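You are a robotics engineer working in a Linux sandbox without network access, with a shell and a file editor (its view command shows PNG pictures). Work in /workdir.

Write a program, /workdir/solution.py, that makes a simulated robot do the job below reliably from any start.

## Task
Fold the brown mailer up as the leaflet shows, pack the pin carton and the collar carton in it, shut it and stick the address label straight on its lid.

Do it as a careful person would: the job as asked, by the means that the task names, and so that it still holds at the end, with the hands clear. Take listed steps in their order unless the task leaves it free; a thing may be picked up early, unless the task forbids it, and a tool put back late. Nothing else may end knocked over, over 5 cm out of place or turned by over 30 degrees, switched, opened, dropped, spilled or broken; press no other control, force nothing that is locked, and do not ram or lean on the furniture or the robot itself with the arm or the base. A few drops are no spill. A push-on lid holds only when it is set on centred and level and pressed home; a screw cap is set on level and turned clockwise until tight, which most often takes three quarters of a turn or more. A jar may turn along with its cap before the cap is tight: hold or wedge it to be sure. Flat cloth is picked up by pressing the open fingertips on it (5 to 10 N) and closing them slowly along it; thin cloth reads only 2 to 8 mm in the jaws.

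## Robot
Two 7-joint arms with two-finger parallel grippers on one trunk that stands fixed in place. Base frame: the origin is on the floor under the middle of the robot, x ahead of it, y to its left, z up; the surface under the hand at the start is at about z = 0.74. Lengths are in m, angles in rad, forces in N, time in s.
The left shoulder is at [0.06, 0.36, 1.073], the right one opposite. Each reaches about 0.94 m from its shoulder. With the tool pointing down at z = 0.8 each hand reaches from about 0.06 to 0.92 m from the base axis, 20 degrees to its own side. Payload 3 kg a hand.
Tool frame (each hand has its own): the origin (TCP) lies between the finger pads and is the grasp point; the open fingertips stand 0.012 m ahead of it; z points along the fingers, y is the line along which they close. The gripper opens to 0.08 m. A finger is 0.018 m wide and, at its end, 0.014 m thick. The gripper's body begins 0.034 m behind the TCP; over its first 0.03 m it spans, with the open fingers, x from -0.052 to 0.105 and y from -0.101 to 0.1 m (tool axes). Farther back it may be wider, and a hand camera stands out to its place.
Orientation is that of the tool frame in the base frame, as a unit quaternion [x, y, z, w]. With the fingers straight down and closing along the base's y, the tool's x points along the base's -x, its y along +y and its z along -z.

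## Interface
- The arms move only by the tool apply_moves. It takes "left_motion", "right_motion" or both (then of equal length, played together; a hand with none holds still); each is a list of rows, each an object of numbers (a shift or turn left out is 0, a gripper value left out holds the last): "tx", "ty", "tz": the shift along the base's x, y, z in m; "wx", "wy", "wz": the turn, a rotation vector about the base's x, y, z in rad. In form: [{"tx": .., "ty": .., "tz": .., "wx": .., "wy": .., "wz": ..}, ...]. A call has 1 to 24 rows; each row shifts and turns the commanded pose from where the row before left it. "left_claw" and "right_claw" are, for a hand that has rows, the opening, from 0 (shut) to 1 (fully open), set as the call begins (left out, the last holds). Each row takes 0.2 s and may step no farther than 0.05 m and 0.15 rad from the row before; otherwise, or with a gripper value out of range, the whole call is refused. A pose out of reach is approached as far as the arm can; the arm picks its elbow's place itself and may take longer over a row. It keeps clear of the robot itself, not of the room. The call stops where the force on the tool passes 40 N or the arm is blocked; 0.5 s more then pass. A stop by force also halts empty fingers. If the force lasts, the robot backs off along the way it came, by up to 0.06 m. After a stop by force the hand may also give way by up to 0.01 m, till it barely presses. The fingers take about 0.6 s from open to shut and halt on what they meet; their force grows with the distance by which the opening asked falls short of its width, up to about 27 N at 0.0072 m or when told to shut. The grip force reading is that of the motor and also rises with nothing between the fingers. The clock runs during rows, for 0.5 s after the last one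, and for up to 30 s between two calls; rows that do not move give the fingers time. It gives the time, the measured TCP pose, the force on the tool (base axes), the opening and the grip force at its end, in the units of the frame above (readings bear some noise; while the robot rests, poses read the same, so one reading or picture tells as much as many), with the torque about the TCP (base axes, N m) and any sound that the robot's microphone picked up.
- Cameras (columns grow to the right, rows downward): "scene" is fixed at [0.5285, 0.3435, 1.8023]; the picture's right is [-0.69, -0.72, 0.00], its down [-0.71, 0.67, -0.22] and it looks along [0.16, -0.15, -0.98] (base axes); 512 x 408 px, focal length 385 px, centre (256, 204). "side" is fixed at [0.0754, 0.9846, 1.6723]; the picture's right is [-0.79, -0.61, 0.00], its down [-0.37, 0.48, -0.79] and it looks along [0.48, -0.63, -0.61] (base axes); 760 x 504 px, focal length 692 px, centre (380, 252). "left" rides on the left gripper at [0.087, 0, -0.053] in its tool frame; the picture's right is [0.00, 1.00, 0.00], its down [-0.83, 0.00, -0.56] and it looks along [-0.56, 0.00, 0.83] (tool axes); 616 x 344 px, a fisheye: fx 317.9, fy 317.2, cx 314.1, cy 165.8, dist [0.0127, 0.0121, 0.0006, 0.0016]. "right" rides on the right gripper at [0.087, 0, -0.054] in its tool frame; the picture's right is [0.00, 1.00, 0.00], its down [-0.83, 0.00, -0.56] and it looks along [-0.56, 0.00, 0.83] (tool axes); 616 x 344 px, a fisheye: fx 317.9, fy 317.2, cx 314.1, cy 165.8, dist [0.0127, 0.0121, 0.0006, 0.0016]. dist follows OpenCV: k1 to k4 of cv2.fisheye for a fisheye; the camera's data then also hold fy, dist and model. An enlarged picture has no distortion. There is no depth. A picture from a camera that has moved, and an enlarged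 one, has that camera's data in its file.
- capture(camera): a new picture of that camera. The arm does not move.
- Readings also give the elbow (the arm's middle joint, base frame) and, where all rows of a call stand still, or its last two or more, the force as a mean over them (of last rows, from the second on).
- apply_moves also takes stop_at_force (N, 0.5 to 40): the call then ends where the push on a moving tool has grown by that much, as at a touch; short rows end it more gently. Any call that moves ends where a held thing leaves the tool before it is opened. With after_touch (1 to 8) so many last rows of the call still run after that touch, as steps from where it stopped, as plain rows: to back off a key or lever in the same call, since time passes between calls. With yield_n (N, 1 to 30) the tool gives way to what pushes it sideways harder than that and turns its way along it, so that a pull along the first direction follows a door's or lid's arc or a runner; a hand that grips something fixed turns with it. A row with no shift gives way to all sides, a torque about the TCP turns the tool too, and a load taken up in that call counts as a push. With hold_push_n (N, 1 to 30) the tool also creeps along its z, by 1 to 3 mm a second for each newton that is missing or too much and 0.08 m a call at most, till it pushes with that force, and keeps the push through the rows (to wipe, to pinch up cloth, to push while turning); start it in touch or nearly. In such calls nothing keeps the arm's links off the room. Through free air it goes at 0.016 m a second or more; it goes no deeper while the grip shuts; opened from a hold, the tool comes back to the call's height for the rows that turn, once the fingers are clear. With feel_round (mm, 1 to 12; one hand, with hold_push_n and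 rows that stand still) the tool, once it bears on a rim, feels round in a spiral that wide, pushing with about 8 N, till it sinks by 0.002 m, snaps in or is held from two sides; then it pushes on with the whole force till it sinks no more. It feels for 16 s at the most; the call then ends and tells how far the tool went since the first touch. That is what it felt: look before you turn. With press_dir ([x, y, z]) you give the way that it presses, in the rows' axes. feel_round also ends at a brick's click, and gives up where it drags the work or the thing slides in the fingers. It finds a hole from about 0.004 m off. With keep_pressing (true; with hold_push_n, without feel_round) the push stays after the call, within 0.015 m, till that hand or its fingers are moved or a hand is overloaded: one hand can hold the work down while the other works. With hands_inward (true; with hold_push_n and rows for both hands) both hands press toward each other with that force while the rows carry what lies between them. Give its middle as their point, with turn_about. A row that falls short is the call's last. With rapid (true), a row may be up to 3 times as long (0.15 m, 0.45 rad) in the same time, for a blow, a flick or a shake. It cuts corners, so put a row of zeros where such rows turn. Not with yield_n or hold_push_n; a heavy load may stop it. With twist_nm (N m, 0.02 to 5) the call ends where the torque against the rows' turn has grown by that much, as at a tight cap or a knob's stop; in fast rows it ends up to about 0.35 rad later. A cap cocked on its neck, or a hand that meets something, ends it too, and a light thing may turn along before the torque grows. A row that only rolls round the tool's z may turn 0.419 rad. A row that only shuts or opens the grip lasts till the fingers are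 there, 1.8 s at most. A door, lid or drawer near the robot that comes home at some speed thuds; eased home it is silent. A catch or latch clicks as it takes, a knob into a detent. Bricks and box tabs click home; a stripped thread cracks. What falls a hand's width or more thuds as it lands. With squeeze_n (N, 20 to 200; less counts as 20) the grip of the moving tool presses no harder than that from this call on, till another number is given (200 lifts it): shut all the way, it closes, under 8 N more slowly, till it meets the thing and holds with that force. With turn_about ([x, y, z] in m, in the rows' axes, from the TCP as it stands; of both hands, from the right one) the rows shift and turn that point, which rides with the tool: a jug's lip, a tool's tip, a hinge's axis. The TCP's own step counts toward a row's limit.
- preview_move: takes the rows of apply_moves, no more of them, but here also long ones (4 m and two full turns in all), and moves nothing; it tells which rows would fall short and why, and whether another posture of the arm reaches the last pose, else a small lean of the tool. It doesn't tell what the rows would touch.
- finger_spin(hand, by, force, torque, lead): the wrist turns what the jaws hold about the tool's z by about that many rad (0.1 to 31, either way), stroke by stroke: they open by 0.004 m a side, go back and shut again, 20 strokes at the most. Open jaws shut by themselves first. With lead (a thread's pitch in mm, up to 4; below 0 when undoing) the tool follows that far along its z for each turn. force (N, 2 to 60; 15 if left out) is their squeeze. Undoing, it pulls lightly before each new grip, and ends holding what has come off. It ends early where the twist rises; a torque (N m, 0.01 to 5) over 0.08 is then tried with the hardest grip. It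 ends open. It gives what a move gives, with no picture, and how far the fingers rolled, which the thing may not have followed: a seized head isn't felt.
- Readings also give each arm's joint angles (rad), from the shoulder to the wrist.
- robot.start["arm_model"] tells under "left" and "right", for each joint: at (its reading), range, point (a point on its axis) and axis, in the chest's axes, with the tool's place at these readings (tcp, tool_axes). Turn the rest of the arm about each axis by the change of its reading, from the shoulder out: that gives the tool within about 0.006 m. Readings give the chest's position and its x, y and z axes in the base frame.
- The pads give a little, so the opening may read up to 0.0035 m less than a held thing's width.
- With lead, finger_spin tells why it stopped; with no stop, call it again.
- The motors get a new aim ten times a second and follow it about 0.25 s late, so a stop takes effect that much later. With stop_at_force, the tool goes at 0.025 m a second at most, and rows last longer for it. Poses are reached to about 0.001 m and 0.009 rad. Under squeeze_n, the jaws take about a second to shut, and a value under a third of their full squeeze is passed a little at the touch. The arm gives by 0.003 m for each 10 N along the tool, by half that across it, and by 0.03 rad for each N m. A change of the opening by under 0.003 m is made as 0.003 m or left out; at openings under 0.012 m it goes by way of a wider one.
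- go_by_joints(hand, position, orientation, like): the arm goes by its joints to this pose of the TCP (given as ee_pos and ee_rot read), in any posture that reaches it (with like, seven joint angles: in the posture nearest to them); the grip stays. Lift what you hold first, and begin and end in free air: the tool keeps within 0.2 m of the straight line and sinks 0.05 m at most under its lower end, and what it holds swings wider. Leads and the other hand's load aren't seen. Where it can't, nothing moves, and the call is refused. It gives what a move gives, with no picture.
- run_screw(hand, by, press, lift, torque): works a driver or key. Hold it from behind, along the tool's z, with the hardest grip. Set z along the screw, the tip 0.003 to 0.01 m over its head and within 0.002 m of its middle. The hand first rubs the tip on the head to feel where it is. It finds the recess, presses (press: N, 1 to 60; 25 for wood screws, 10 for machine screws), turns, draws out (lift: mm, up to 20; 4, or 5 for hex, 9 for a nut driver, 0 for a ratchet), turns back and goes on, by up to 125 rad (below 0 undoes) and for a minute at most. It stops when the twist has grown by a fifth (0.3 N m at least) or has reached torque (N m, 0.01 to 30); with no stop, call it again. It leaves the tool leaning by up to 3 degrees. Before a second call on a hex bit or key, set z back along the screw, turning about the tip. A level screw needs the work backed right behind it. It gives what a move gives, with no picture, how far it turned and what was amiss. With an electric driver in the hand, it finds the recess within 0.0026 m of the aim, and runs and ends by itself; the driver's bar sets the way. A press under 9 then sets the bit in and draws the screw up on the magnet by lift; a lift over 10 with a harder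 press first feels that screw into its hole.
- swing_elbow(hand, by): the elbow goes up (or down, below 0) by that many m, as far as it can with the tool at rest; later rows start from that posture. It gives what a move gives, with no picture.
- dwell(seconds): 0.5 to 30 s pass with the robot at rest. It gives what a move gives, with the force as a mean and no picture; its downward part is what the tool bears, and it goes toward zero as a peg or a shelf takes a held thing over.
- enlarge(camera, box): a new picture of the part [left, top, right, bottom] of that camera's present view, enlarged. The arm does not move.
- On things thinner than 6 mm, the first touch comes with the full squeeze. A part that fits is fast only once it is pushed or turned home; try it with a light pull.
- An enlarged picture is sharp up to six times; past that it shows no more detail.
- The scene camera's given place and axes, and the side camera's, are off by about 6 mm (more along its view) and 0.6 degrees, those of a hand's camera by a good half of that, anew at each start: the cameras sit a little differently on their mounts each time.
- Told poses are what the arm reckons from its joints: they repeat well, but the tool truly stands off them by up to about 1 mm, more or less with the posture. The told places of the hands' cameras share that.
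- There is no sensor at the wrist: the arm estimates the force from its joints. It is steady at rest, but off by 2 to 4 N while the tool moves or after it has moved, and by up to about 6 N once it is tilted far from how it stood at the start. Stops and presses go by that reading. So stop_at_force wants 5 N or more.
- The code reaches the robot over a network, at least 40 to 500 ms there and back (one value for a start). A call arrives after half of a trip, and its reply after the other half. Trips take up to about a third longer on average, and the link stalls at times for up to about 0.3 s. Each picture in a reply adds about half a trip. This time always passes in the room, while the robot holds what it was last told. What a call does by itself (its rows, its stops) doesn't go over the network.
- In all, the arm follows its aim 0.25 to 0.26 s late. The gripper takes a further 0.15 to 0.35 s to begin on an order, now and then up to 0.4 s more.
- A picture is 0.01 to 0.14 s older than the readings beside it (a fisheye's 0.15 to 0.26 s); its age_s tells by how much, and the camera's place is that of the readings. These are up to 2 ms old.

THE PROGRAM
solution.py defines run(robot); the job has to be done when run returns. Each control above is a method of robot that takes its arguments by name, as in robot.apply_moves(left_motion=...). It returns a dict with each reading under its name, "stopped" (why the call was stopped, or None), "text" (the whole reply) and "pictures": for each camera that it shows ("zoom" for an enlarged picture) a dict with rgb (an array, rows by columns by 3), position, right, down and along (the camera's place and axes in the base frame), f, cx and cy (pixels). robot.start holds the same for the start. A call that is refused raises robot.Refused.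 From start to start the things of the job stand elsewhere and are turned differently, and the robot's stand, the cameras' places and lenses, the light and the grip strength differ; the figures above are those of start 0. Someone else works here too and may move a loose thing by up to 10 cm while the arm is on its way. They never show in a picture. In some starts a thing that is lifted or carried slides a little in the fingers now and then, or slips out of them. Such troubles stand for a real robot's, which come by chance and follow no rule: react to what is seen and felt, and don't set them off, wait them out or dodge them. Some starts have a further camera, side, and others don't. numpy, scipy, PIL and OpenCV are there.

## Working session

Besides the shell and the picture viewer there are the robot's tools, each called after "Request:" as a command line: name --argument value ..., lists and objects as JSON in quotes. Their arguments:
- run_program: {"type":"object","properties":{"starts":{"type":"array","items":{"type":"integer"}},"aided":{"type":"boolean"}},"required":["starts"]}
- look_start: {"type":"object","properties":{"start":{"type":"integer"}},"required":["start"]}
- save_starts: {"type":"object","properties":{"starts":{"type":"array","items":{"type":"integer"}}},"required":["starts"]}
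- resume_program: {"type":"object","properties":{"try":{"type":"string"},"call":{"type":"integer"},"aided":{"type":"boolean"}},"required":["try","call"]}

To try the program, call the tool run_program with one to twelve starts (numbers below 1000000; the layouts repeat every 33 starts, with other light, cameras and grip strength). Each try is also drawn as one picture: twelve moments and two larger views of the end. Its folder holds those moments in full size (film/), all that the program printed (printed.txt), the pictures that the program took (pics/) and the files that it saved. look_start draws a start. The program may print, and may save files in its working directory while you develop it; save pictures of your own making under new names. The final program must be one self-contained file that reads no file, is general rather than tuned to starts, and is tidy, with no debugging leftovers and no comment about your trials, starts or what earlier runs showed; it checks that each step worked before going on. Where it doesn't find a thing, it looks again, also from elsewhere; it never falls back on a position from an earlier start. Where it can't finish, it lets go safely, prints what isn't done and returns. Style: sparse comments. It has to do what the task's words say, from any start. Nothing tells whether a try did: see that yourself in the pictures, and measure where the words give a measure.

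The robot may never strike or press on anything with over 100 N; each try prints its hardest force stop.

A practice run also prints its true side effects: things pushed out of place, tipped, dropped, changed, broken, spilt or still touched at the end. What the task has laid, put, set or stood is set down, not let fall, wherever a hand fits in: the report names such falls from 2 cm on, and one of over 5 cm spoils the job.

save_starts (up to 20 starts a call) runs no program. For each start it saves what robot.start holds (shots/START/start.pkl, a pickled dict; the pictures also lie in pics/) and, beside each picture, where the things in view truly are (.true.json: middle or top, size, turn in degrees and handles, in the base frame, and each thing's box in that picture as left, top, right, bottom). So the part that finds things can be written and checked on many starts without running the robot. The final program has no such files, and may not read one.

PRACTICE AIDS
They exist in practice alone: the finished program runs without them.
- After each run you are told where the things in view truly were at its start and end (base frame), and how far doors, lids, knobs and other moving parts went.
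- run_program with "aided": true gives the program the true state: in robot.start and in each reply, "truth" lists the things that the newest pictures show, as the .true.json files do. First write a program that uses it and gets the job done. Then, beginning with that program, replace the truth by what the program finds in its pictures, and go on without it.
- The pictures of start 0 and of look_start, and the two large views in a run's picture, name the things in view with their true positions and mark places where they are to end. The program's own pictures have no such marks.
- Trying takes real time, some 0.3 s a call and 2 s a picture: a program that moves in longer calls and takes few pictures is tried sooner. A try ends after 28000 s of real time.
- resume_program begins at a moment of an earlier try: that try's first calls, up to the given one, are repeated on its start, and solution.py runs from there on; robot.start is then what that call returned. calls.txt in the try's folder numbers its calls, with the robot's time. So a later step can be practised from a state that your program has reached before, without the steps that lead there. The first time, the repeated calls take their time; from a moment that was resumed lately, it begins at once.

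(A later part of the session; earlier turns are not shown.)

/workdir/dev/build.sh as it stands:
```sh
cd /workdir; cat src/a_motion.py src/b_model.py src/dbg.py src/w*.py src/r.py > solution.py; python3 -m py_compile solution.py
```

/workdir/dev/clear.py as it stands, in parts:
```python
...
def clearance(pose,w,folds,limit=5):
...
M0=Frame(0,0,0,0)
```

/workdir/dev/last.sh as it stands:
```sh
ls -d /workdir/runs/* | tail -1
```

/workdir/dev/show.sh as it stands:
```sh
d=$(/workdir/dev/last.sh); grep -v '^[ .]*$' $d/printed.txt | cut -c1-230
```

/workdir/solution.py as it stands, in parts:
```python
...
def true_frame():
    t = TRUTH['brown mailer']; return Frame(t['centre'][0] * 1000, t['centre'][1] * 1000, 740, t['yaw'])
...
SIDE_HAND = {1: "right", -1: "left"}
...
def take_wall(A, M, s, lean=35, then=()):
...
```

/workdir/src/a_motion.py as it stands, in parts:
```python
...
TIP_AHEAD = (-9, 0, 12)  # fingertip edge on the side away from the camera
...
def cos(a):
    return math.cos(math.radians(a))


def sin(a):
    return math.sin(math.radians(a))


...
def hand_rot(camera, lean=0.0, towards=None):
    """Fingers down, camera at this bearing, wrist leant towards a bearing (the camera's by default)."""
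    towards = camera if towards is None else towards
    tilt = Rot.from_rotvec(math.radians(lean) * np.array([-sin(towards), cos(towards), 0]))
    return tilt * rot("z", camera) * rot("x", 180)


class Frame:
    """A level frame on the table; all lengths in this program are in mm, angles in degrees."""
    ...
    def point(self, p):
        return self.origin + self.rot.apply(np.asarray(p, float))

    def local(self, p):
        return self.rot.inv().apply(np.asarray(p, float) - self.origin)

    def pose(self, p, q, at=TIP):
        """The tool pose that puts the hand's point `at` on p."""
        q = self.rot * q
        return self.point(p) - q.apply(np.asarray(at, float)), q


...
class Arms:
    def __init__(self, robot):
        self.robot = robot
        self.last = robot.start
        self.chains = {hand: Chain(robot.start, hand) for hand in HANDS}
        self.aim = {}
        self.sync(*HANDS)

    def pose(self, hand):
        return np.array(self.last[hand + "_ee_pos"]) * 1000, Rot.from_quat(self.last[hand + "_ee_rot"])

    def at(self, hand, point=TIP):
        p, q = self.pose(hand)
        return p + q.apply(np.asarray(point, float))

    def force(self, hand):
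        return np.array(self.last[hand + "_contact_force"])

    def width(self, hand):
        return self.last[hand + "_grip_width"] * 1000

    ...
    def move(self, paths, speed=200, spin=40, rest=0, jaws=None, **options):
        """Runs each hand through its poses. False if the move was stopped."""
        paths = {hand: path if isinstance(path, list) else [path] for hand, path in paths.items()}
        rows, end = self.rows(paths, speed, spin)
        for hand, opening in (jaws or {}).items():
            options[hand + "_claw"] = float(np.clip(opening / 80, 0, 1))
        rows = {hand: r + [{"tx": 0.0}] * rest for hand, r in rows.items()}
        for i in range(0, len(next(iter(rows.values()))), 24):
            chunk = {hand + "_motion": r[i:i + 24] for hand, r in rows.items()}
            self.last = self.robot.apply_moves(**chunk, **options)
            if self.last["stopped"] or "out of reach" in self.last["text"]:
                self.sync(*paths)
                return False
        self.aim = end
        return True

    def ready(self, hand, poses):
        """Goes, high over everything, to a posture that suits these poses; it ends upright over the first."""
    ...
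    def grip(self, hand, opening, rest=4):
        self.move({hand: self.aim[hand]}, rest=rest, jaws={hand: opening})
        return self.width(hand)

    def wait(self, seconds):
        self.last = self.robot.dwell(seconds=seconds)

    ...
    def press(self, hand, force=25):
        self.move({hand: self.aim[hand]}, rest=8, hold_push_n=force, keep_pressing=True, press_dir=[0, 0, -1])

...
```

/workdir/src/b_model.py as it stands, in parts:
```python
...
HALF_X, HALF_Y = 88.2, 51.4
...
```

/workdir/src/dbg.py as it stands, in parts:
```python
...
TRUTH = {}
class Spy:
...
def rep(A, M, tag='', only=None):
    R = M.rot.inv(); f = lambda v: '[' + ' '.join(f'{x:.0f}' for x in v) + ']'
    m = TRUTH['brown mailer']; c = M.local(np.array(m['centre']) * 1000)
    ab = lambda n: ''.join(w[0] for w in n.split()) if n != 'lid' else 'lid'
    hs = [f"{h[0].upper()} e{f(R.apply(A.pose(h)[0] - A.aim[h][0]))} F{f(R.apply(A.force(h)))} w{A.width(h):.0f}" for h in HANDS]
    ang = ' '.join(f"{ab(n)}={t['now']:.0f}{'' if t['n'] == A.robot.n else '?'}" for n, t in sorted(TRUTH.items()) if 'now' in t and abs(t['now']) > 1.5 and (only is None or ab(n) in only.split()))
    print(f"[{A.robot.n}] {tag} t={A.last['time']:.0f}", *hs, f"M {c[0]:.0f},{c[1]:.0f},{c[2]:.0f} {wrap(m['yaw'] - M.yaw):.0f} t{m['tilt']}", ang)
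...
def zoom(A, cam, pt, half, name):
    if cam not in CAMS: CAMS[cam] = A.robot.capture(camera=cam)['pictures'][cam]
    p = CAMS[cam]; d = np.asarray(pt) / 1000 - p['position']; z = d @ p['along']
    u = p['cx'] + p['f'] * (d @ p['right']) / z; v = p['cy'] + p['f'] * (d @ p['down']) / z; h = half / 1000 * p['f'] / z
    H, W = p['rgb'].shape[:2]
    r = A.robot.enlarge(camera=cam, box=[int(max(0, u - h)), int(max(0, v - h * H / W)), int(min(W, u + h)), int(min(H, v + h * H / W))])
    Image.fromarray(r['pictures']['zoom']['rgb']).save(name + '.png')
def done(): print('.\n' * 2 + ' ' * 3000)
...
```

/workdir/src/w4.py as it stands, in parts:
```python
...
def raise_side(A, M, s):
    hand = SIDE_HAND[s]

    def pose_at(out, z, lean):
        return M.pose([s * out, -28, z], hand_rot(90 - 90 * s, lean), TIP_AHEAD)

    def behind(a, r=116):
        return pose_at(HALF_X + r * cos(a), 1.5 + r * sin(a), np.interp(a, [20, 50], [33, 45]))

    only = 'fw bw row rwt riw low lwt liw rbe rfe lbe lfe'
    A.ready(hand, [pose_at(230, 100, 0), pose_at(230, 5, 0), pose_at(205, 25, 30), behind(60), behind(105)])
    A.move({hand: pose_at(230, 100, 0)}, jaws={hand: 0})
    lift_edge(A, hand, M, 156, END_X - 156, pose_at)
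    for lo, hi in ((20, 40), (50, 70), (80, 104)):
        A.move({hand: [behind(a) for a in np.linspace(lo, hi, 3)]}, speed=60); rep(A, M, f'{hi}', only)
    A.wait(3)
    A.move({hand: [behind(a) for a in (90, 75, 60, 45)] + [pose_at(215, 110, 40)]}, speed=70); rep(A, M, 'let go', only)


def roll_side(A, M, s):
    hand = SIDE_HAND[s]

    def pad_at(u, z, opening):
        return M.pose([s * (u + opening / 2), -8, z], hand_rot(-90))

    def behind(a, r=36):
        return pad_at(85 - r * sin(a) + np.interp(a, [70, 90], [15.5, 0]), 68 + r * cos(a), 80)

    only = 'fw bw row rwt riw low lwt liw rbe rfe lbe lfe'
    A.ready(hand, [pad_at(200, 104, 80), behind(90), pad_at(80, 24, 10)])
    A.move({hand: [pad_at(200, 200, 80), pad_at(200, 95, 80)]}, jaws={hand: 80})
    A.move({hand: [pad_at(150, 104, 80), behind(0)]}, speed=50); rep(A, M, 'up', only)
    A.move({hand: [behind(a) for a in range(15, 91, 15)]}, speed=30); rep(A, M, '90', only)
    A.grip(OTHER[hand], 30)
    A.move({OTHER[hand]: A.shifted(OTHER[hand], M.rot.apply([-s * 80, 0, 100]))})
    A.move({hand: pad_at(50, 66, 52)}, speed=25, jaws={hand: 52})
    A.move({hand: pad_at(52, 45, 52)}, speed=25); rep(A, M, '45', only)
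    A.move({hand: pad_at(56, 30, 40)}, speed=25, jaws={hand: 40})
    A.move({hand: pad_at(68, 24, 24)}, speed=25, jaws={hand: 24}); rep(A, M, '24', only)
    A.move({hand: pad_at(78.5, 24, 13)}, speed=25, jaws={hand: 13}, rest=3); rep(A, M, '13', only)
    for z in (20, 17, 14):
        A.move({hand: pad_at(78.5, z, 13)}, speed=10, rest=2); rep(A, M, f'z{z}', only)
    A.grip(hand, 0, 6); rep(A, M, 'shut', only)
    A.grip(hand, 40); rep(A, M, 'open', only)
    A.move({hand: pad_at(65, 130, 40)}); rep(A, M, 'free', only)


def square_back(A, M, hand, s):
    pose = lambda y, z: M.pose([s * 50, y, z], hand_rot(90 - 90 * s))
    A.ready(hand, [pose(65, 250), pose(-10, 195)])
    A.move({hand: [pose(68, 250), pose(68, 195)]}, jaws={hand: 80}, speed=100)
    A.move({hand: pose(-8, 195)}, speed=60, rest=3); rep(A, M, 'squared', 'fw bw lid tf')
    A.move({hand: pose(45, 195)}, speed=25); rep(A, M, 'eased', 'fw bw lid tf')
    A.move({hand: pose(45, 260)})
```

View /workdir/dev/a.png

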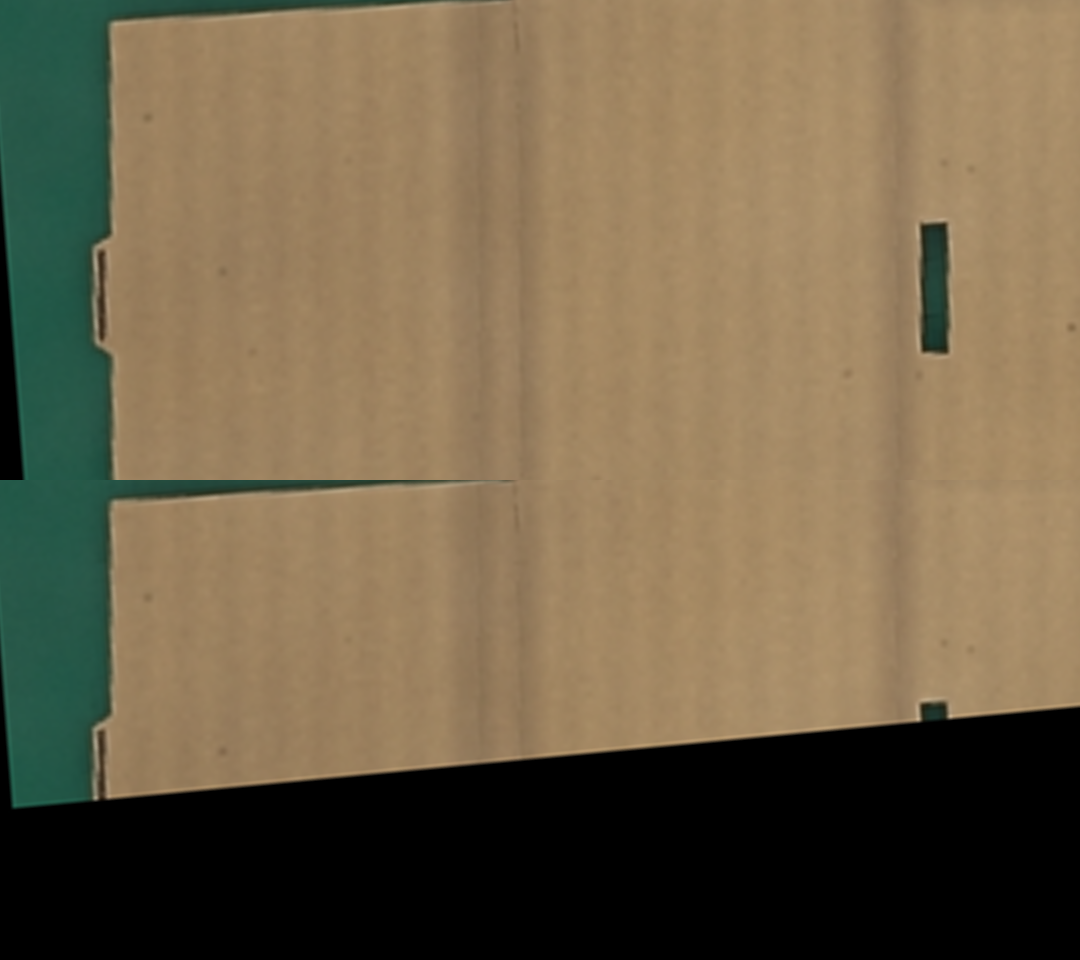

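```bash
cd /workdir; cat > src/r.py <<'E'


def run(robot):
    A = Arms(Spy(robot)); A.wait(0.5); M = Frame(569, 171, 740, -90); s = 1; hand = "right"
    only = 'fw bw row rwt riw rbe rfe'
    def pad_at(u, z, opening):
        return M.pose([s * (u + opening / 2), -8, z], hand_rot(-90))
    def R(tag): rep(A, M, f'{tag} z={M.local(A.at(hand))[2]:.1f} w={A.width(hand):.1f} g={A.last[hand + "_grasp_force"]}', only)
    R('begin')
    for w in (10.5, 10, 9.5, 9, 8.5):
        A.move({hand: pad_at(84.8 - 7, 24, 14)}, speed=20, jaws={hand: 14}, rest=3)
        A.move({hand: pad_at(84.8 - w / 2, 24, w)}, speed=20, jaws={hand: w}, rest=6); R(f'w{w}')
        for z in (20, 15):
            A.move({hand: pad_at(84.8 - w / 2, z, w)}, speed=10, rest=2); R(f'  z{z}')
        if TRUTH['right wall top']['now'] > 80: break
    A.grip(hand, 40); R('open')
    A.move({hand: pad_at(65, 130, 40)}); rep(A, M, 'free', only)
    A.ready("right", [M.pose([250, -50, 300], hand_rot(-90))]); rep(A, M, 'free', only)
    zoom(A, 'side', M.point([s * 75, 0, 25]), 70, 'zz')
    done()
E
bash dev/build.sh
```

```text
(no output)
```

Request:
resume_program --try "028_start8" --call 194 --aided true

```text
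start 8: the program ran to its end; ended at 510 s after 15 calls; force stops 0; side effects: none; picture: runs/030_start8/film.png
truly, at the start (base frame, m): brown mailer middle [0.588, 0.051, 0.741], turned -1.0 degrees; pin carton middle [0.532, 0.484, 0.75], turned -138.0 degrees; brown mailer inside top [0.588, 0.055, 0.743], turned -1.0 degrees; collar carton middle [0.434, 0.456, 0.749], turned 104.0 degrees; address label middle [0.576, -0.245, 0.815], turned -90.0 degrees; brown mailer left front ear middle [0.479, -0.029, 0.741], turned to -0.0 degrees (shut 90.0, open 0.0); brown mailer tuck flap middle [0.592, 0.293, 0.741], turned to -0.0 degrees (shut 90.0, open 0.0); brown mailer front wall middle [0.587, -0.031, 0.741], turned to 0.0 degrees (shut 90.0, open 0.0); brown mailer left outer wall middle [0.468, 0.053, 0.741], turned to -0.0 degrees (shut 90.0, open 0.0); brown mailer left wall top middle [0.433, 0.054, 0.741], turned to -0.0 degrees (shut 90.0, open 0.0); brown mailer left lid wing middle [0.49, 0.217, 0.741], turned to 0.0 degrees (shut 90.0, open 0.0); brown mailer lid middle [0.59, 0.216, 0.741], turned to -0.0 degrees (shut 90.0, open 0.0); brown mailer left inner wall middle [0.399, 0.054, 0.741], turned to -0.0 degrees (shut 90.0, open 0.0); brown mailer right front ear middle [0.694, -0.032, 0.741], turned to -0.0 degrees (shut 90.0, open 0.0); brown mailer left back ear middle [0.482, 0.134, 0.741], turned to 0.0 degrees (shut 90.0, open 0.0); label feeder middle [0.621, -0.245, 0.777], turned -90.0 degrees
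truly, at the end (base frame, m): brown mailer middle [0.57, 0.172, 0.741], turned -90.0 degrees; pin carton middle [0.532, 0.484, 0.75], turned -138.0 degrees; brown mailer inside top [0.574, 0.172, 0.743], turned -90.0 degrees; collar carton middle [0.434, 0.456, 0.749], turned 104.0 degrees; address label middle [0.576, -0.245, 0.815], turned -90.0 degrees; brown mailer left lid wing middle [0.624, 0.272, 0.854], turned to -0.8 degrees (shut 90.0, open 0.0); brown mailer left front ear middle [0.54, 0.257, 0.772], turned to 87.3 degrees (shut 90.0, open 0.0); brown mailer left back ear middle [0.599, 0.258, 0.772], turned to 86.3 degrees (shut 90.0, open 0.0); brown mailer left wall top middle [0.569, 0.327, 0.742], turned to -0.3 degrees (shut 90.0, open 0.0); brown mailer left outer wall middle [0.569, 0.292, 0.742], turned to 0.1 degrees (shut 90.0, open 0.0); brown mailer left inner wall middle [0.568, 0.361, 0.742], turned to 0.5 degrees (shut 90.0, open 0.0); brown mailer tuck flap middle [0.618, 0.172, 0.931], turned to 16.7 degrees (shut 90.0, open 0.0); brown mailer lid middle [0.624, 0.172, 0.854], turned to 0.2 degrees (shut 90.0, open 0.0); brown mailer front wall middle [0.518, 0.171, 0.773], turned to 88.6 degrees (shut 90.0, open 0.0); brown mailer back wall middle [0.622, 0.172, 0.773], turned to 88.5 degrees (shut 90.0, open 0.0); brown mailer right wall top middle [0.571, 0.087, 0.805], turned to 84.8 degrees (shut 90.0, open 0.0)
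truly, parts that move: brown mailer left front ear turns from 90 (shut) to 0 (open) degrees: -0 at the start, -0 to 87.3 on the way, 87.3 at the end; brown mailer tuck flap turns from 90 (shut) to 0 (open) degrees: -0 at the start, -0 to 16.7 on the way, 16.7 at the end; brown mailer front wall turns from 90 (shut) to 0 (open) degrees: 0 at the start, 0 to 88.6 on the way, 88.6 at the end; brown mailer left outer wall turns from 90 (shut) to 0 (open) degrees: -0 at the start, -0 to 0.1 on the way, 0.1 at the end; brown mailer left wall top turns from 90 (shut) to 0 (open) degrees: -0 at the start, -0.3 to -0 on the way, -0.3 at the end; brown mailer left lid wing turns from 90 (shut) to 0 (open) degrees: 0 at the start, -0.8 to 0 on the way, -0.8 at the end; brown mailer lid turns from 90 (shut) to 0 (open) degrees: -0 at the start, -0 to 0.8 on the way, 0.2 at the end; brown mailer left inner wall turns from 90 (shut) to 0 (open) degrees: -0 at the start, -0 to 0.5 on the way, 0.5 at the end
```

```bash
cd /workdir; bash dev/show.sh
```

```text
[1] begin z=27.1 w=40.0 g=0.1 t=483 L e[0 0 0] F[-0 -2 1] w30 R e[0 0 0] F[2 -1 1] w40 M 0,0,1 0 t0 bw=86 fw=88 rbe=90 rfe=90 riw=109 row=90 rwt=70
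[3] w10.5 z=21.8 w=12.0 g=7.0 t=487 L e[-0 -0 0] F[-0 -2 1] w30 R e[-0 -0 -2] F[2 -2 6] w12 M 1,-0,1 0 t0 bw=86 fw=88 rbe=89 rfe=90 riw=106 row=90 rwt=70
[4]   z20 z=21.8 w=12.0 g=6.8 t=489 L e[0 -0 0] F[-0 -2 1] w30 R e[-0 -0 2] F[4 -5 14] w12 M 1,-0,1 0 t0 bw=86 fw=88 rbe=89 rfe=90 riw=107 row=90 rwt=70
[5]   z15 z=21.6 w=12.0 g=7.3 t=491 L e[0 -0 0] F[-0 -2 1] w30 R e[-0 0 7] F[8 -9 24] w12 M 1,-0,1 0 t0 bw=86 fw=88 rbe=90 rfe=90 riw=106 row=90 rwt=70
  [7] STOPPED stopped in row 7 (right hand): the held thing left the tool; the commanded pose is now the measured one
   [7]> heard: click
[7] w10 z=20.9 w=9.6 g=1.8 t=497 L e[0 0 0] F[-0 -2 1] w30 R e[0 0 0] F[2 -1 1] w10 M 0,0,2 0 t0 bw=88 fw=88 rbe=90 rfe=90 riw=100 row=90 rwt=81
[8]   z20 z=20.9 w=9.6 g=1.5 t=498 L e[0 0 0] F[-0 -2 1] w30 R e[-0 0 1] F[2 -0 2] w10 M -1,1,1 0 t0 bw=88 fw=88 rbe=90 rfe=90 riw=99 row=90 rwt=81
[9]   z15 z=20.2 w=10.1 g=3.3 t=500 L e[0 -0 0] F[-0 -2 1] w30 R e[-1 1 5] F[4 -0 11] w10 M -1,1,1 0 t0 bw=88 fw=88 rbe=90 rfe=90 riw=96 row=90 rwt=84
[10] open z=20.3 w=39.5 g=0.1 t=503 L e[0 0 0] F[-0 -2 1] w30 R e[-1 1 5] F[1 1 -0] w40 M -1,0,1 0 t0 bw=88 fw=89 rbe=89 rfe=89 riw=95 row=90 rwt=85
[11] free t=504 L e[0 0 -0] F[-0 -1 1] w30 R e[0 0 -1] F[1 -1 -1] w40 M -1,1,2 0 t0 bw=88? fw=89 rbe=89 rfe=89 riw=95 row=90 rwt=85
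[13] free t=509 L e[-0 0 -0] F[0 -2 0] w30 R e[0 0 0] F[0 0 -1] w40 M -1,1,1 0 t0 bw=88 fw=89 rbe=89? rfe=89? riw=95? row=90? rwt=85
```

```bash
cd /workdir; python3 - <<'E'
import re
s=open('src/w4.py').read()
s=s.replace("for lo, hi in ((20, 40), (50, 70), (80, 104)):","for lo, hi in ((20, 40), (50, 70), (76, 84)):").replace("behind(60), behind(105)]","behind(60), behind(85)]").replace("(90, 75, 60, 45)","(75, 60, 45)")
a=s.index("    A.move({hand: pad_at(78.5, 24, 13)}"); b=s.index("def square_back")
s=s[:a]+'''    seat_tab(A, M, s)


def seat_tab(A, M, s):
    hand = SIDE_HAND[s]
    only = 'fw bw row rwt riw low lwt liw'
    def pad_at(u, z, opening):
        return M.pose([s * (u + opening / 2), -8, z], hand_rot(-90))
    def R(tag): rep(A, M, f'{tag} z={M.local(A.at(hand))[2]:.1f} w={A.width(hand):.1f} g={A.last[hand + "_grasp_force"]}', only)
    A.heard.clear()
    A.move({hand: pad_at(72, 27, 19)}, speed=25, jaws={hand: 19}, rest=1)
    for w in (10, 9.5, 9, 10, 9.5):
        A.move({hand: pad_at(77.8, 26, 14)}, speed=20, jaws={hand: 14}, rest=3); R('14')
        A.move({hand: pad_at(84.8 - w / 2, 24, w)}, speed=20, jaws={hand: w}, rest=6); R(f'w{w}')
        A.move({hand: pad_at(84.8 - w / 2, 15, w)}, speed=10, rest=2); R('  z15')
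        if A.heard: break
    A.move({hand: pad_at(65, 14, 40)}, speed=20, jaws={hand: 40}, rest=2); R('open')
    A.move({hand: pad_at(65, 130, 40)}); R('free')


'''+s[b:]
open('src/w4.py','w').write(s)
s=open('src/a_motion.py').read()
s=s.replace("        self.aim = {}\n","        self.aim = {}\n        self.heard = []\n")
s=s.replace('''            if self.last["stopped"] or "out''','''            self.heard += [line for line in self.last["text"].splitlines() if line.startswith("heard")]
            if self.last["stopped"] or "out''')
open('src/a_motion.py','w').write(s)
E
cat runs/027_start8/solution.py | sed -n '/^def run/,$p'
cat > src/r.py <<'E'


def run(robot):
    A = Arms(Spy(robot)); A.wait(0.5); M = Frame(569, 171, 740, -90)
    seat_tab(A, M, 1)
    print(A.last.keys())
    A.ready("left", [M.pose([-250, 0, 300], hand_rot(180))]); A.wait(0.5)
    M = true_frame()
    take_wall(A, M, 1)
    A.press("right", 20); rep(A, M, 'holding')
    raise_side(A, M, -1)
    roll_side(A, M, -1)
    A.ready("left", [M.pose([-250, -100, 300], hand_rot(180))]); rep(A, M, 'end')
    zoom(A, 'scene', M.point([0, 0, 25]), 130, 'zz')
    done()
E
bash dev/build.sh
```

```text
def run(robot):
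    A = Arms(Spy(robot)); A.wait(0.5)
    for s in (1, -1):
        M = true_frame()
        holder = SIDE_HAND[-s]
        take_wall(A, M, -s)
        A.move({holder: A.shifted(holder, [0, 0, -6])}, speed=20, rest=2); rep(A, M, 'holding', 'fw bw')
        raise_side(A, M, s)
        if s > 0: square_back(A, M, SIDE_HAND[s], s)
        roll_side(A, M, s)
        A.ready(SIDE_HAND[s], [M.pose([s * 250, -50, 300], hand_rot(-90))])
        A.ready(holder, [M.pose([-s * 250, -50, 300], hand_rot(-90))])
        zoom(A, 'scene', M.point([0, 0, 50]), 200, f'zz{s}'); rep(A, M, 'end')
    done()
```

Request:
resume_program --try "027_start8" --call 185 --aided true

```text
start 8: the program ran to its end; ended at 637 s after 75 calls; force stops 1, the hardest at 49 N; side effects: none; picture: runs/031_start8/film.png
truly, at the start (base frame, m): brown mailer middle [0.588, 0.051, 0.741], turned -1.0 degrees; pin carton middle [0.532, 0.484, 0.75], turned -138.0 degrees; brown mailer inside top [0.588, 0.055, 0.743], turned -1.0 degrees; collar carton middle [0.434, 0.456, 0.749], turned 104.0 degrees; address label middle [0.576, -0.245, 0.815], turned -90.0 degrees; brown mailer left front ear middle [0.479, -0.029, 0.741], turned to -0.0 degrees (shut 90.0, open 0.0); brown mailer tuck flap middle [0.592, 0.293, 0.741], turned to -0.0 degrees (shut 90.0, open 0.0); brown mailer front wall middle [0.587, -0.031, 0.741], turned to 0.0 degrees (shut 90.0, open 0.0); brown mailer left outer wall middle [0.468, 0.053, 0.741], turned to -0.0 degrees (shut 90.0, open 0.0); brown mailer left wall top middle [0.433, 0.054, 0.741], turned to -0.0 degrees (shut 90.0, open 0.0); brown mailer left lid wing middle [0.49, 0.217, 0.741], turned to 0.0 degrees (shut 90.0, open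 0.0); brown mailer lid middle [0.59, 0.216, 0.741], turned to -0.0 degrees (shut 90.0, open 0.0); brown mailer left inner wall middle [0.399, 0.054, 0.741], turned to -0.0 degrees (shut 90.0, open 0.0); brown mailer right front ear middle [0.694, -0.032, 0.741], turned to -0.0 degrees (shut 90.0, open 0.0); brown mailer left back ear middle [0.482, 0.134, 0.741], turned to 0.0 degrees (shut 90.0, open 0.0); label feeder middle [0.621, -0.245, 0.777], turned -90.0 degrees
truly, at the end (base frame, m): brown mailer middle [0.576, 0.186, 0.741], turned -92.0 degrees; pin carton middle [0.532, 0.484, 0.75], turned -138.0 degrees; brown mailer inside top [0.58, 0.186, 0.743], turned -92.0 degrees; collar carton middle [0.434, 0.456, 0.749], turned 104.0 degrees; address label middle [0.576, -0.245, 0.815], turned -90.0 degrees; brown mailer right wall top middle [0.573, 0.101, 0.805], turned to 90.0 degrees (shut 90.0, open 0.0); brown mailer right lid wing middle [0.626, 0.085, 0.854], turned to -0.7 degrees (shut 90.0, open 0.0); brown mailer right front ear middle [0.545, 0.102, 0.771], turned to 89.5 degrees (shut 90.0, open 0.0); brown mailer right outer wall middle [0.573, 0.098, 0.773], turned to 89.6 degrees (shut 90.0, open 0.0); brown mailer right inner wall middle [0.573, 0.105, 0.774], turned to 89.3 degrees (shut 90.0, open 0.0); brown mailer tuck flap middle [0.622, 0.185, 0.931], turned to 15.9 degrees (shut 90.0, open 0.0); brown mailer lid middle [0.629, 0.185, 0.854], turned to -0.6 degrees (shut 90.0, open 0.0); brown mailer front wall middle [0.525, 0.188, 0.773], turned to 90.5 degrees (shut 90.0, open 0.0); brown mailer back wall middle [0.628, 0.185, 0.773], turned to 89.6 degrees (shut 90.0, open 0.0); brown mailer left front ear middle [0.55, 0.273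, 0.771], turned to 87.7 degrees (shut 90.0, open 0.0); brown mailer left inner wall middle [0.579, 0.283, 0.803], turned to 72.9 degrees (shut 90.0, open 0.0)
truly, parts that move: brown mailer left front ear turns from 90 (shut) to 0 (open) degrees: -0 at the start, -0 to 90.6 on the way, 87.7 at the end; brown mailer tuck flap turns from 90 (shut) to 0 (open) degrees: -0 at the start, -0 to 16.9 on the way, 15.9 at the end; brown mailer front wall turns from 90 (shut) to 0 (open) degrees: 0 at the start, 0 to 90.5 on the way, 90.5 at the end; brown mailer left outer wall turns from 90 (shut) to 0 (open) degrees: -0 at the start, -0 to 90.5 on the way, 51.2 at the end; brown mailer left wall top turns from 90 (shut) to 0 (open) degrees: -0 at the start, -0.3 to 88.8 on the way, 44.6 at the end; brown mailer left lid wing turns from 90 (shut) to 0 (open) degrees: 0 at the start, -0.8 to 0 on the way, -0.7 at the end; brown mailer lid turns from 90 (shut) to 0 (open) degrees: -0 at the start, -0.6 to 0.8 on the way, -0.6 at the end; brown mailer left inner wall turns from 90 (shut) to 0 (open) degrees: -0 at the start, -0 to 136.2 on the way, 72.9 at the end
```

```bash
cd /workdir; bash dev/show.sh
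```

```text
[3] 14 z=26.2 w=16.6 g=12.0 t=472 L e[0 0 0] F[-0 -2 1] w30 R e[0 1 0] F[0 -1 4] w17 M 4,1,1 0 t0 bw=86 fw=88 riw=92 row=90 rwt=77
  [4] STOPPED stopped in row 4 (right hand): the held thing left the tool; the commanded pose is now the measured one
[4] w10 z=25.8 w=10.9 g=1.9 t=474 L e[0 0 0] F[-0 -2 1] w30 R e[0 0 0] F[1 -1 2] w11 M 1,1,1 0 t0 bw=86 fw=88 riw=108 row=90 rwt=70
[5]   z15 z=21.9 w=11.2 g=9.3 t=477 L e[0 -0 0] F[-0 -2 1] w30 R e[-0 1 7] F[6 -4 14] w11 M 0,1,1 0 t0 bw=86 fw=88 riw=108 row=90 rwt=70
[6] 14 z=26.1 w=14.3 g=0.1 t=479 L e[0 0 0] F[-0 -2 1] w30 R e[-0 -0 0] F[2 -1 -1] w14 M 0,1,1 0 t0 bw=86 fw=88 riw=107 row=90 rwt=70
  [7] STOPPED stopped in row 4 (right hand): the held thing left the tool; the commanded pose is now the measured one
[7] w9.5 z=25.7 w=12.2 g=0.1 t=481 L e[0 0 -0] F[-0 -2 1] w30 R e[0 0 0] F[2 -1 -1] w12 M -1,1,2 0 t0 bw=86 fw=88 riw=108 row=90 rwt=70
[8]   z15 z=21.8 w=10.4 g=5.2 t=484 L e[0 -0 0] F[-0 -2 1] w30 R e[-1 0 7] F[4 -5 12] w10 M -1,1,1 0 t0 bw=86 fw=88 riw=108 row=90 rwt=70
[9] 14 z=26.0 w=13.5 g=0.0 t=486 L e[0 0 0] F[-0 -2 1] w30 R e[-0 -0 0] F[0 -0 -1] w14 M 0,2,1 0 t0 bw=86 fw=88 riw=108 row=90 rwt=70
  [10] STOPPED stopped in row 6 (right hand): the held thing left the tool; the commanded pose is now the measured one
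[10] w9 z=25.2 w=9.1 g=25.5 t=488 L e[0 0 0] F[-0 -2 1] w30 R e[0 0 0] F[-0 0 -0] w9 M -1,2,2 0 t0 bw=86 fw=88 riw=110 row=90 rwt=70
[11]   z15 z=25.1 w=9.1 g=25.6 t=490 L e[0 -0 0] F[-0 -2 1] w30 R e[-1 0 10] F[7 -8 19] w9 M -1,2,1 0 t0 bw=86 fw=88 riw=110 row=90 rwt=70
[12] 14 z=25.8 w=14.0 g=0.0 t=492 L e[0 0 0] F[-0 -2 1] w30 R e[-0 -0 -0] F[1 -1 -1] w14 M -1,2,1 0 t0 bw=86 fw=88 riw=109 row=90 rwt=70
[13] w10 z=23.8 w=10.4 g=0.6 t=494 L e[0 0 0] F[-0 -2 1] w30 R e[-0 0 -0] F[1 -1 -2] w10 M 0,2,2 0 t0 bw=85 fw=88 riw=109 row=90 rwt=69
[14]   z15 z=21.7 w=9.9 g=24.0 t=497 L e[0 -0 0] F[-0 -2 1] w30 R e[-1 1 7] F[8 -5 12] w10 M 0,2,1 0 t0 bw=85 fw=88 riw=109 row=90 rwt=70
[15] 14 z=26.2 w=13.8 g=0.0 t=499 L e[0 0 0] F[-0 -2 1] w30 R e[0 -0 0] F[1 1 -1] w14 M 0,2,1 0 t0 bw=85 fw=88 riw=109 row=90 rwt=70
[16] w9.5 z=24.4 w=9.1 g=11.4 t=502 L e[0 0 0] F[-0 -2 1] w30 R e[-0 -0 0] F[1 1 -0] w9 M 0,2,2 0 t0 bw=85 fw=88 riw=110 row=90 rwt=70
   [17]> heard: click
[17]   z15 z=19.7 w=9.6 g=2.9 t=505 L e[0 -0 0] F[-0 -2 1] w30 R e[-0 1 5] F[2 -4 9] w10 M -1,2,2 0 t0 bw=88 fw=88 riw=91 row=90 rwt=90
[18] open z=19.7 w=39.8 g=0.1 t=506 L e[0 -0 0] F[-0 -2 1] w30 R e[-1 1 6] F[0 -1 8] w40 M -1,3,1 0 t0 bw=88 fw=89 riw=89 row=90 rwt=90
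[19] free z=129.9 w=39.8 g=0.1 t=508 L e[0 0 -0] F[-1 -1 1] w30 R e[0 -0 -0] F[1 -0 -2] w40 M -1,3,1 0 t0 bw=88 fw=89 riw=89 row=90 rwt=90
dict_keys(['stopped', 'text', 'time', 'left_ee_pos', 'left_ee_rot', 'left_contact_force', 'left_ft_torque', 'left_grip_width', 'left_grasp_force', 'left_joint angles', 'left_elbow', 'right_ee_pos', 'right_ee_rot', 'right_contact_f
[28] holding t=530 L e[0 -0 0] F[1 0 1] w30 R e[0 1 -0] F[2 -2 19] w3 M 0,0,2 0 t0 bw=89 fw=90 lbe=86 lfe=87 rfe=89 riw=89 row=90 rwt=90 tf=16
[34] push z0=0.6 t=542 L e[-6 0 -0] F[-14 2 -0] w0 R e[-0 1 -0] F[3 -2 20] w3 M 0,0,2 0 t0 bw=89 fw=90 lbe=86? lfe=87? rfe=89 riw=89 row=90 rwt=90 tf=16?
[35] up t=548 L e[-3 1 2] F[-5 1 1] w0 R e[1 2 -0] F[6 -4 22] w3 M 1,1,1 0 t0 bw=89 fw=90 lbe=86? lfe=87 liw=32 lwt=14 rfe=89 riw=89 row=90 rwt=90 tf=16?
[36] off t=550 L e[-1 -1 -0] F[-0 0 -1] w0 R e[1 2 -0] F[3 -2 20] w3 M 1,1,2 0 t0 bw=89 fw=90 lbe=86? lfe=87? liw=12 rfe=89 riw=89 row=90 rwt=90 tf=16?
[37] under t=553 L e[-1 0 0] F[-2 2 -1] w0 R e[1 2 -0] F[3 -3 21] w3 M 1,1,2 0 t0 bw=89 fw=90 lbe=86? lfe=87 liw=25 low=3 lwt=9 rfe=89 riw=89 row=90 rwt=90 tf=16?
[38] 40 t=555 L e[-0 -0 0] F[-0 -0 -1] w0 R e[1 2 -0] F[3 -2 21] w3 M 1,1,2 0 t0 bw=89 fw=90 lbe=86? lfe=87 liw=22 low=27 lwt=8 rfe=89 riw=89 row=90 rwt=90
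[39] 70 t=557 L e[-1 -1 -0] F[-2 -1 0] w0 R e[1 2 -1] F[3 -2 21] w3 M 1,1,2 0 t0 bw=89? fw=90 lbe=86 lfe=87 liw=22 low=57 lwt=8 rfe=89 riw=89 row=90 rwt=90
[40] 84 t=559 L e[-0 0 0] F[-1 -1 0] w0 R e[1 2 -1] F[3 -2 20] w3 M 1,1,2 0 t0 bw=89? fw=90 lbe=88 lfe=88 liw=22 low=72 lwt=8 rfe=89 riw=89 row=90 rwt=90
[42] let go t=566 L e[-0 0 0] F[-0 -2 1] w0 R e[1 2 -1] F[3 -1 20] w3 M 0,1,2 0 t0 bw=89 fw=90 lbe=88? lfe=88 liw=13 low=72? rfe=89 riw=89 row=90 rwt=90
[46] up t=578 L e[-0 -0 1] F[0 1 2] w80 R e[0 2 -1] F[3 -1 21] w3 M 0,1,2 0 t0 bw=89? fw=90 lbe=87 lfe=88 liw=68 low=51 lwt=13 rfe=89 riw=89 row=90 rwt=90
[47] 90 t=581 L e[-0 1 0] F[-0 1 2] w80 R e[0 2 -1] F[2 0 19] w3 M 0,1,2 0 t0 bw=89? fw=90 lbe=88 lfe=88 liw=93 low=78 lwt=12 rfe=89 riw=90 row=90 rwt=90
[51] 45 t=589 L e[1 1 12] F[0 -10 28] w52 R e[1 -0 -8] F[2 0 1] w30 M 5,1,1 0 t0 bw=89 fw=90 lbe=90 lfe=91 liw=112 low=75 lwt=7 rfe=89? riw=89? row=90? rwt=90
  [52] STOPPED stopped in row 3 (left hand): the force on the tool passed its limit at 49 N (the readings are from after the stop); the commanded pose is now the mea
[53] 24 t=593 L e[-0 0 2] F[-0 -0 5] w25 R e[0 0 -8] F[2 1 1] w30 M -3,1,1 -1 t0 bw=89 fw=90 lbe=90 lfe=90 liw=136 low=90 lwt=21 rfe=89? riw=89? row=90? rwt=90
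  [54] STOPPED stopped in row 2 (left hand): the held thing left the tool; the commanded pose is now the measured one
[55] 14 z=26.5 w=15.1 g=4.4 t=597 L e[0 0 0] F[0 -0 -1] w15 R e[0 0 -8] F[2 1 1] w30 M -3,2,1 0 t0 bw=89 fw=90 liw=127 low=90 lwt=43 riw=89? row=90? rwt=90
[56] w10 z=25.3 w=11.2 g=6.2 t=599 L e[-1 0 1] F[-1 -1 3] w11 R e[0 0 -8] F[2 1 1] w30 M -2,2,1 0 t0 bw=89 fw=90 liw=123 low=90 lwt=52 riw=89? row=90? rwt=90
[57]   z15 z=23.0 w=10.9 g=4.9 t=602 L e[-1 1 8] F[-3 -5 17] w11 R e[0 0 -8] F[2 1 1] w30 M -2,2,2 0 t0 bw=89 fw=90 liw=121 low=90 lwt=56 riw=89? row=90? rwt=90
[58] 14 z=25.5 w=14.3 g=1.6 t=604 L e[0 -0 -0] F[0 0 -1] w14 R e[0 0 -8] F[2 1 1] w30 M -2,2,3 0 t1 bw=89 fw=90 liw=122 low=90 lwt=50 riw=89? row=90? rwt=90
  [59] STOPPED stopped in row 7 (left hand): the held thing left the tool; the commanded pose is now the measured one
[59] w9.5 z=23.7 w=8.8 g=24.2 t=606 L e[0 0 0] F[-0 -0 -0] w9 R e[0 0 -8] F[2 1 1] w30 M 0,2,2 0 t1 bw=90 fw=90 liw=122 low=90 lwt=57 riw=89? row=90? rwt=90
[60]   z15 z=23.3 w=8.8 g=23.6 t=608 L e[1 0 8] F[-2 -7 19] w9 R e[0 0 -8] F[2 1 1] w30 M 1,2,2 0 t0 bw=90 fw=90 liw=120 low=90 lwt=60 riw=89? row=90? rwt=90
[61] 14 z=26.0 w=14.3 g=1.5 t=610 L e[0 0 0] F[-1 -0 -0] w14 R e[0 0 -8] F[2 1 1] w30 M -3,2,3 0 t1 bw=90 fw=90 liw=119 low=90 lwt=53 riw=89? row=90? rwt=90
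  [62] STOPPED stopped in row 5 (left hand): the held thing left the tool; the commanded pose is now the measured one
[62] w9 z=23.9 w=8.8 g=26.0 t=612 L e[0 0 0] F[-0 1 -1] w9 R e[0 0 -8] F[2 1 1] w30 M 0,2,3 0 t0 bw=90 fw=90 liw=122 low=90 lwt=57 riw=89? row=90? rwt=90
[63]   z15 z=23.1 w=8.8 g=26.2 t=614 L e[0 0 8] F[-2 -6 18] w9 R e[0 0 -8] F[2 1 1] w30 M 0,2,2 0 t0 bw=90 fw=90 liw=120 low=90 lwt=60 riw=89? row=90? rwt=90
[64] 14 z=25.8 w=14.3 g=0.8 t=617 L e[0 -0 -0] F[0 1 -0] w14 R e[0 0 -8] F[2 2 1] w30 M -2,2,2 0 t0 bw=90 fw=90 liw=120 low=90 lwt=52 riw=89? row=90? rwt=90
  [65] STOPPED stopped in row 4 (left hand): the held thing left the tool; the commanded pose is now the measured one
[65] w10 z=24.3 w=8.8 g=21.7 t=618 L e[0 0 0] F[0 1 -0] w9 R e[0 0 -8] F[3 2 1] w30 M 0,2,2 0 t0 bw=90 fw=90 liw=123 low=90 lwt=56 riw=89? row=90? rwt=90
[66]   z15 z=24.0 w=8.8 g=22.0 t=621 L e[0 0 9] F[-2 -7 21] w9 R e[0 -0 -8] F[2 1 1] w30 M 0,2,1 0 t0 bw=90 fw=90 liw=120 low=90 lwt=60 riw=89? row=90? rwt=90
[67] 14 z=25.8 w=14.3 g=0.9 t=623 L e[-0 0 -0] F[1 0 0] w14 R e[0 0 -8] F[3 1 1] w30 M -3,2,3 0 t1 bw=90 fw=90 liw=118 low=90 lwt=55 riw=89? row=90? rwt=90
  [68] STOPPED stopped in row 5 (left hand): the held thing left the tool; the commanded pose is now the measured one
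[68] w9.5 z=24.0 w=13.0 g=1.4 t=624 L e[0 0 0] F[0 1 1] w13 R e[0 0 -8] F[2 1 1] w30 M -1,3,2 0 t0 bw=90 fw=90 liw=120 low=90 lwt=54 riw=89? row=90? rwt=90
  [69] STOPPED stopped in row 2 (left hand): the held thing left the tool; the commanded pose is now the measured one
[69]   z15 z=23.7 w=10.1 g=2.2 t=626 L e[0 0 0] F[0 1 0] w10 R e[0 0 -8] F[2 1 1] w30 M 0,3,2 0 t0 bw=90 fw=90 liw=120 low=90 lwt=58 riw=89? row=90? rwt=90
[70] open z=19.7 w=40.0 g=0.0 t=628 L e[0 1 6] F[1 -2 13] w40 R e[0 0 -8] F[3 1 1] w30 M 0,3,1 0 t0 bw=90 fw=90 liw=76 low=89 lwt=89 riw=89? row=90? rwt=90
[71] free z=130.3 w=40.0 g=0.0 t=630 L e[0 -0 0] F[1 0 1] w40 R e[0 0 -8] F[2 1 1] w30 M -14,4,2 -2 t0 bw=90? fw=90 liw=73 low=51 lwt=45 riw=89? row=90? rwt=90
[73] end t=635 L e[0 0 0] F[2 0 -1] w40 R e[0 0 -8] F[2 -0 1] w30 M -14,4,1 -2 t0 bw=90 fw=90 lbe=87? lfe=88 liw=73 low=51? lwt=45? rfe=90 riw=89 row=90 rwt=90 tf=16
```

```bash
cd /workdir; cat > /tmp/c.py <<'E'
exec(open('/workdir/dev/clear.py').read())
M=M0; s=1
def pose_at(out, z, lean, y): return M.pose([s * out, y, z], hand_rot(90 - 90 * s, lean), TIP_AHEAD)
def behind(a, y, r=116): return pose_at(HALF_X + r * cos(a), 1.5 + r * sin(a), np.interp(a, [20, 50], [33, 45]), y)
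for y,w in ((-28,0),(-68,80),(-60,64)):
  for a in (60,84,104):
    F={'front':90,'back':90,'tuck':17,('outer',1):min(90,a-12),('top',1):8,('inner',1):22}
    for e in ('front ear','back ear'):
        for k in (1,-1): F[(e,k)]=88
    print(y,w,a,clearance(behind(a,y),w,F,8))
E
python3 /tmp/c.py
python3 - <<'E'
s=open('/workdir/src/w4.py').read()
s=s.replace("M.pose([s * out, -28, z], hand_rot(90 - 90 * s, lean), TIP_AHEAD)","M.pose([s * out, -60, z], hand_rot(90 - 90 * s, lean), TIP_AHEAD)")
s=s.replace("A.move({hand: pose_at(230, 100, 0)}, jaws={hand: 0})","A.move({hand: pose_at(230, 100, 0)}, jaws={hand: 64})")
s=s.replace("(76, 84)):","(80, 104)):").replace("behind(85)]","behind(105)]").replace("(75, 60, 45)","(90, 75, 60, 45)")
a=s.index("    for w in (10, 9.5"); b=s.index("    A.move({hand: pad_at(65, 14, 40)}")
s=s[:a]+'''    for w in range(3):
        A.move({hand: pad_at(77.8, 27, 14)}, speed=20, jaws={hand: 14}, rest=3); R('14')
        while not A.move({hand: pad_at(80, 27, 10)}, speed=20, jaws={hand: 0}, rest=7, squeeze_n=20): pass
        R('shut')
        for z in (17, 12, 8, 4):
            A.move({hand: pad_at(80, z, 10)}, speed=10, rest=2); R(f'  z{z}')
            if A.heard or A.force(hand)[2] > 34: break
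        if A.heard: break
'''+s[b:]
open('/workdir/src/w4.py','w').write(s)
E
bash dev/build.sh
```

```text
-28 0 60 f+/inner+:0 f-/inner+:0
-28 0 84 f+/inner+:0 f-/inner+:0 body/wing+:8
-28 0 104 body/wing+:-18 f-/inner+:-3 f+/inner+:-3 body/lid:5
-68 80 60 f-/inner+:0
-68 80 84 f-/inner+:0
-68 80 104 f-/inner+:-3
-60 64 60 f-/inner+:0
-60 64 84 f-/inner+:0
-60 64 104 f-/inner+:-3
```

Request:
resume_program --try "027_start8" --call 185 --aided true

```text
start 8: the program ran to its end; ended at 589 s after 51 calls; force stops 0; side effects: none; picture: runs/032_start8/film.png
truly, at the start (base frame, m): brown mailer middle [0.588, 0.051, 0.741], turned -1.0 degrees; pin carton middle [0.532, 0.484, 0.75], turned -138.0 degrees; brown mailer inside top [0.588, 0.055, 0.743], turned -1.0 degrees; collar carton middle [0.434, 0.456, 0.749], turned 104.0 degrees; address label middle [0.576, -0.245, 0.815], turned -90.0 degrees; brown mailer left front ear middle [0.479, -0.029, 0.741], turned to -0.0 degrees (shut 90.0, open 0.0); brown mailer tuck flap middle [0.592, 0.293, 0.741], turned to -0.0 degrees (shut 90.0, open 0.0); brown mailer front wall middle [0.587, -0.031, 0.741], turned to 0.0 degrees (shut 90.0, open 0.0); brown mailer left outer wall middle [0.468, 0.053, 0.741], turned to -0.0 degrees (shut 90.0, open 0.0); brown mailer left wall top middle [0.433, 0.054, 0.741], turned to -0.0 degrees (shut 90.0, open 0.0); brown mailer left lid wing middle [0.49, 0.217, 0.741], turned to 0.0 degrees (shut 90.0, open 0.0); brown mailer lid middle [0.59, 0.216, 0.741], turned to -0.0 degrees (shut 90.0, open 0.0); brown mailer left inner wall middle [0.399, 0.054, 0.741], turned to -0.0 degrees (shut 90.0, open 0.0); brown mailer right front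 ear middle [0.694, -0.032, 0.741], turned to -0.0 degrees (shut 90.0, open 0.0); brown mailer left back ear middle [0.482, 0.134, 0.741], turned to 0.0 degrees (shut 90.0, open 0.0); label feeder middle [0.621, -0.245, 0.777], turned -90.0 degrees
truly, at the end (base frame, m): brown mailer middle [0.572, 0.171, 0.741], turned -90.0 degrees; pin carton middle [0.532, 0.484, 0.75], turned -138.0 degrees; brown mailer inside top [0.576, 0.171, 0.743], turned -90.0 degrees; collar carton middle [0.434, 0.456, 0.749], turned 104.0 degrees; address label middle [0.576, -0.245, 0.815], turned -90.0 degrees; brown mailer right wall top middle [0.572, 0.085, 0.804], turned to 92.7 degrees (shut 90.0, open 0.0); brown mailer right lid wing middle [0.626, 0.071, 0.854], turned to -0.7 degrees (shut 90.0, open 0.0); brown mailer right front ear middle [0.543, 0.085, 0.772], turned to 89.4 degrees (shut 90.0, open 0.0); brown mailer right outer wall middle [0.572, 0.082, 0.773], turned to 89.6 degrees (shut 90.0, open 0.0); brown mailer right inner wall middle [0.572, 0.089, 0.774], turned to 86.6 degrees (shut 90.0, open 0.0); brown mailer tuck flap middle [0.619, 0.171, 0.931], turned to 16.1 degrees (shut 90.0, open 0.0); brown mailer lid middle [0.625, 0.171, 0.854], turned to -0.2 degrees (shut 90.0, open 0.0); brown mailer front wall middle [0.52, 0.17, 0.773], turned to 89.6 degrees (shut 90.0, open 0.0); brown mailer back wall middle [0.624, 0.171, 0.773], turned to 89.1 degrees (shut 90.0, open 0.0); brown mailer left wall top middle [0.572, 0.256, 0.804], turned to 93.7 degrees (shut 90.0, open 0.0); brown mailer left front ear middle [0.543, 0.256, 0.772], turned to 89.4 degrees (shut 90.0, open 0.0)
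truly, parts that move: brown mailer left front ear turns from 90 (shut) to 0 (open) degrees: -0 at the start, -0 to 90 on the way, 89.4 at the end; brown mailer tuck flap turns from 90 (shut) to 0 (open) degrees: -0 at the start, -0 to 16.7 on the way, 16.1 at the end; brown mailer front wall turns from 90 (shut) to 0 (open) degrees: 0 at the start, 0 to 90.5 on the way, 89.6 at the end; brown mailer left outer wall turns from 90 (shut) to 0 (open) degrees: -0 at the start, -0.1 to 90.4 on the way, 89.6 at the end; brown mailer left wall top turns from 90 (shut) to 0 (open) degrees: -0 at the start, -0.3 to 98.5 on the way, 93.7 at the end; brown mailer left lid wing turns from 90 (shut) to 0 (open) degrees: 0 at the start, -0.8 to 0 on the way, -0.8 at the end; brown mailer lid turns from 90 (shut) to 0 (open) degrees: -0 at the start, -0.2 to 0.8 on the way, -0.2 at the end; brown mailer left inner wall turns from 90 (shut) to 0 (open) degrees: -0 at the start, -0 to 110 on the way, 85.7 at the end
```

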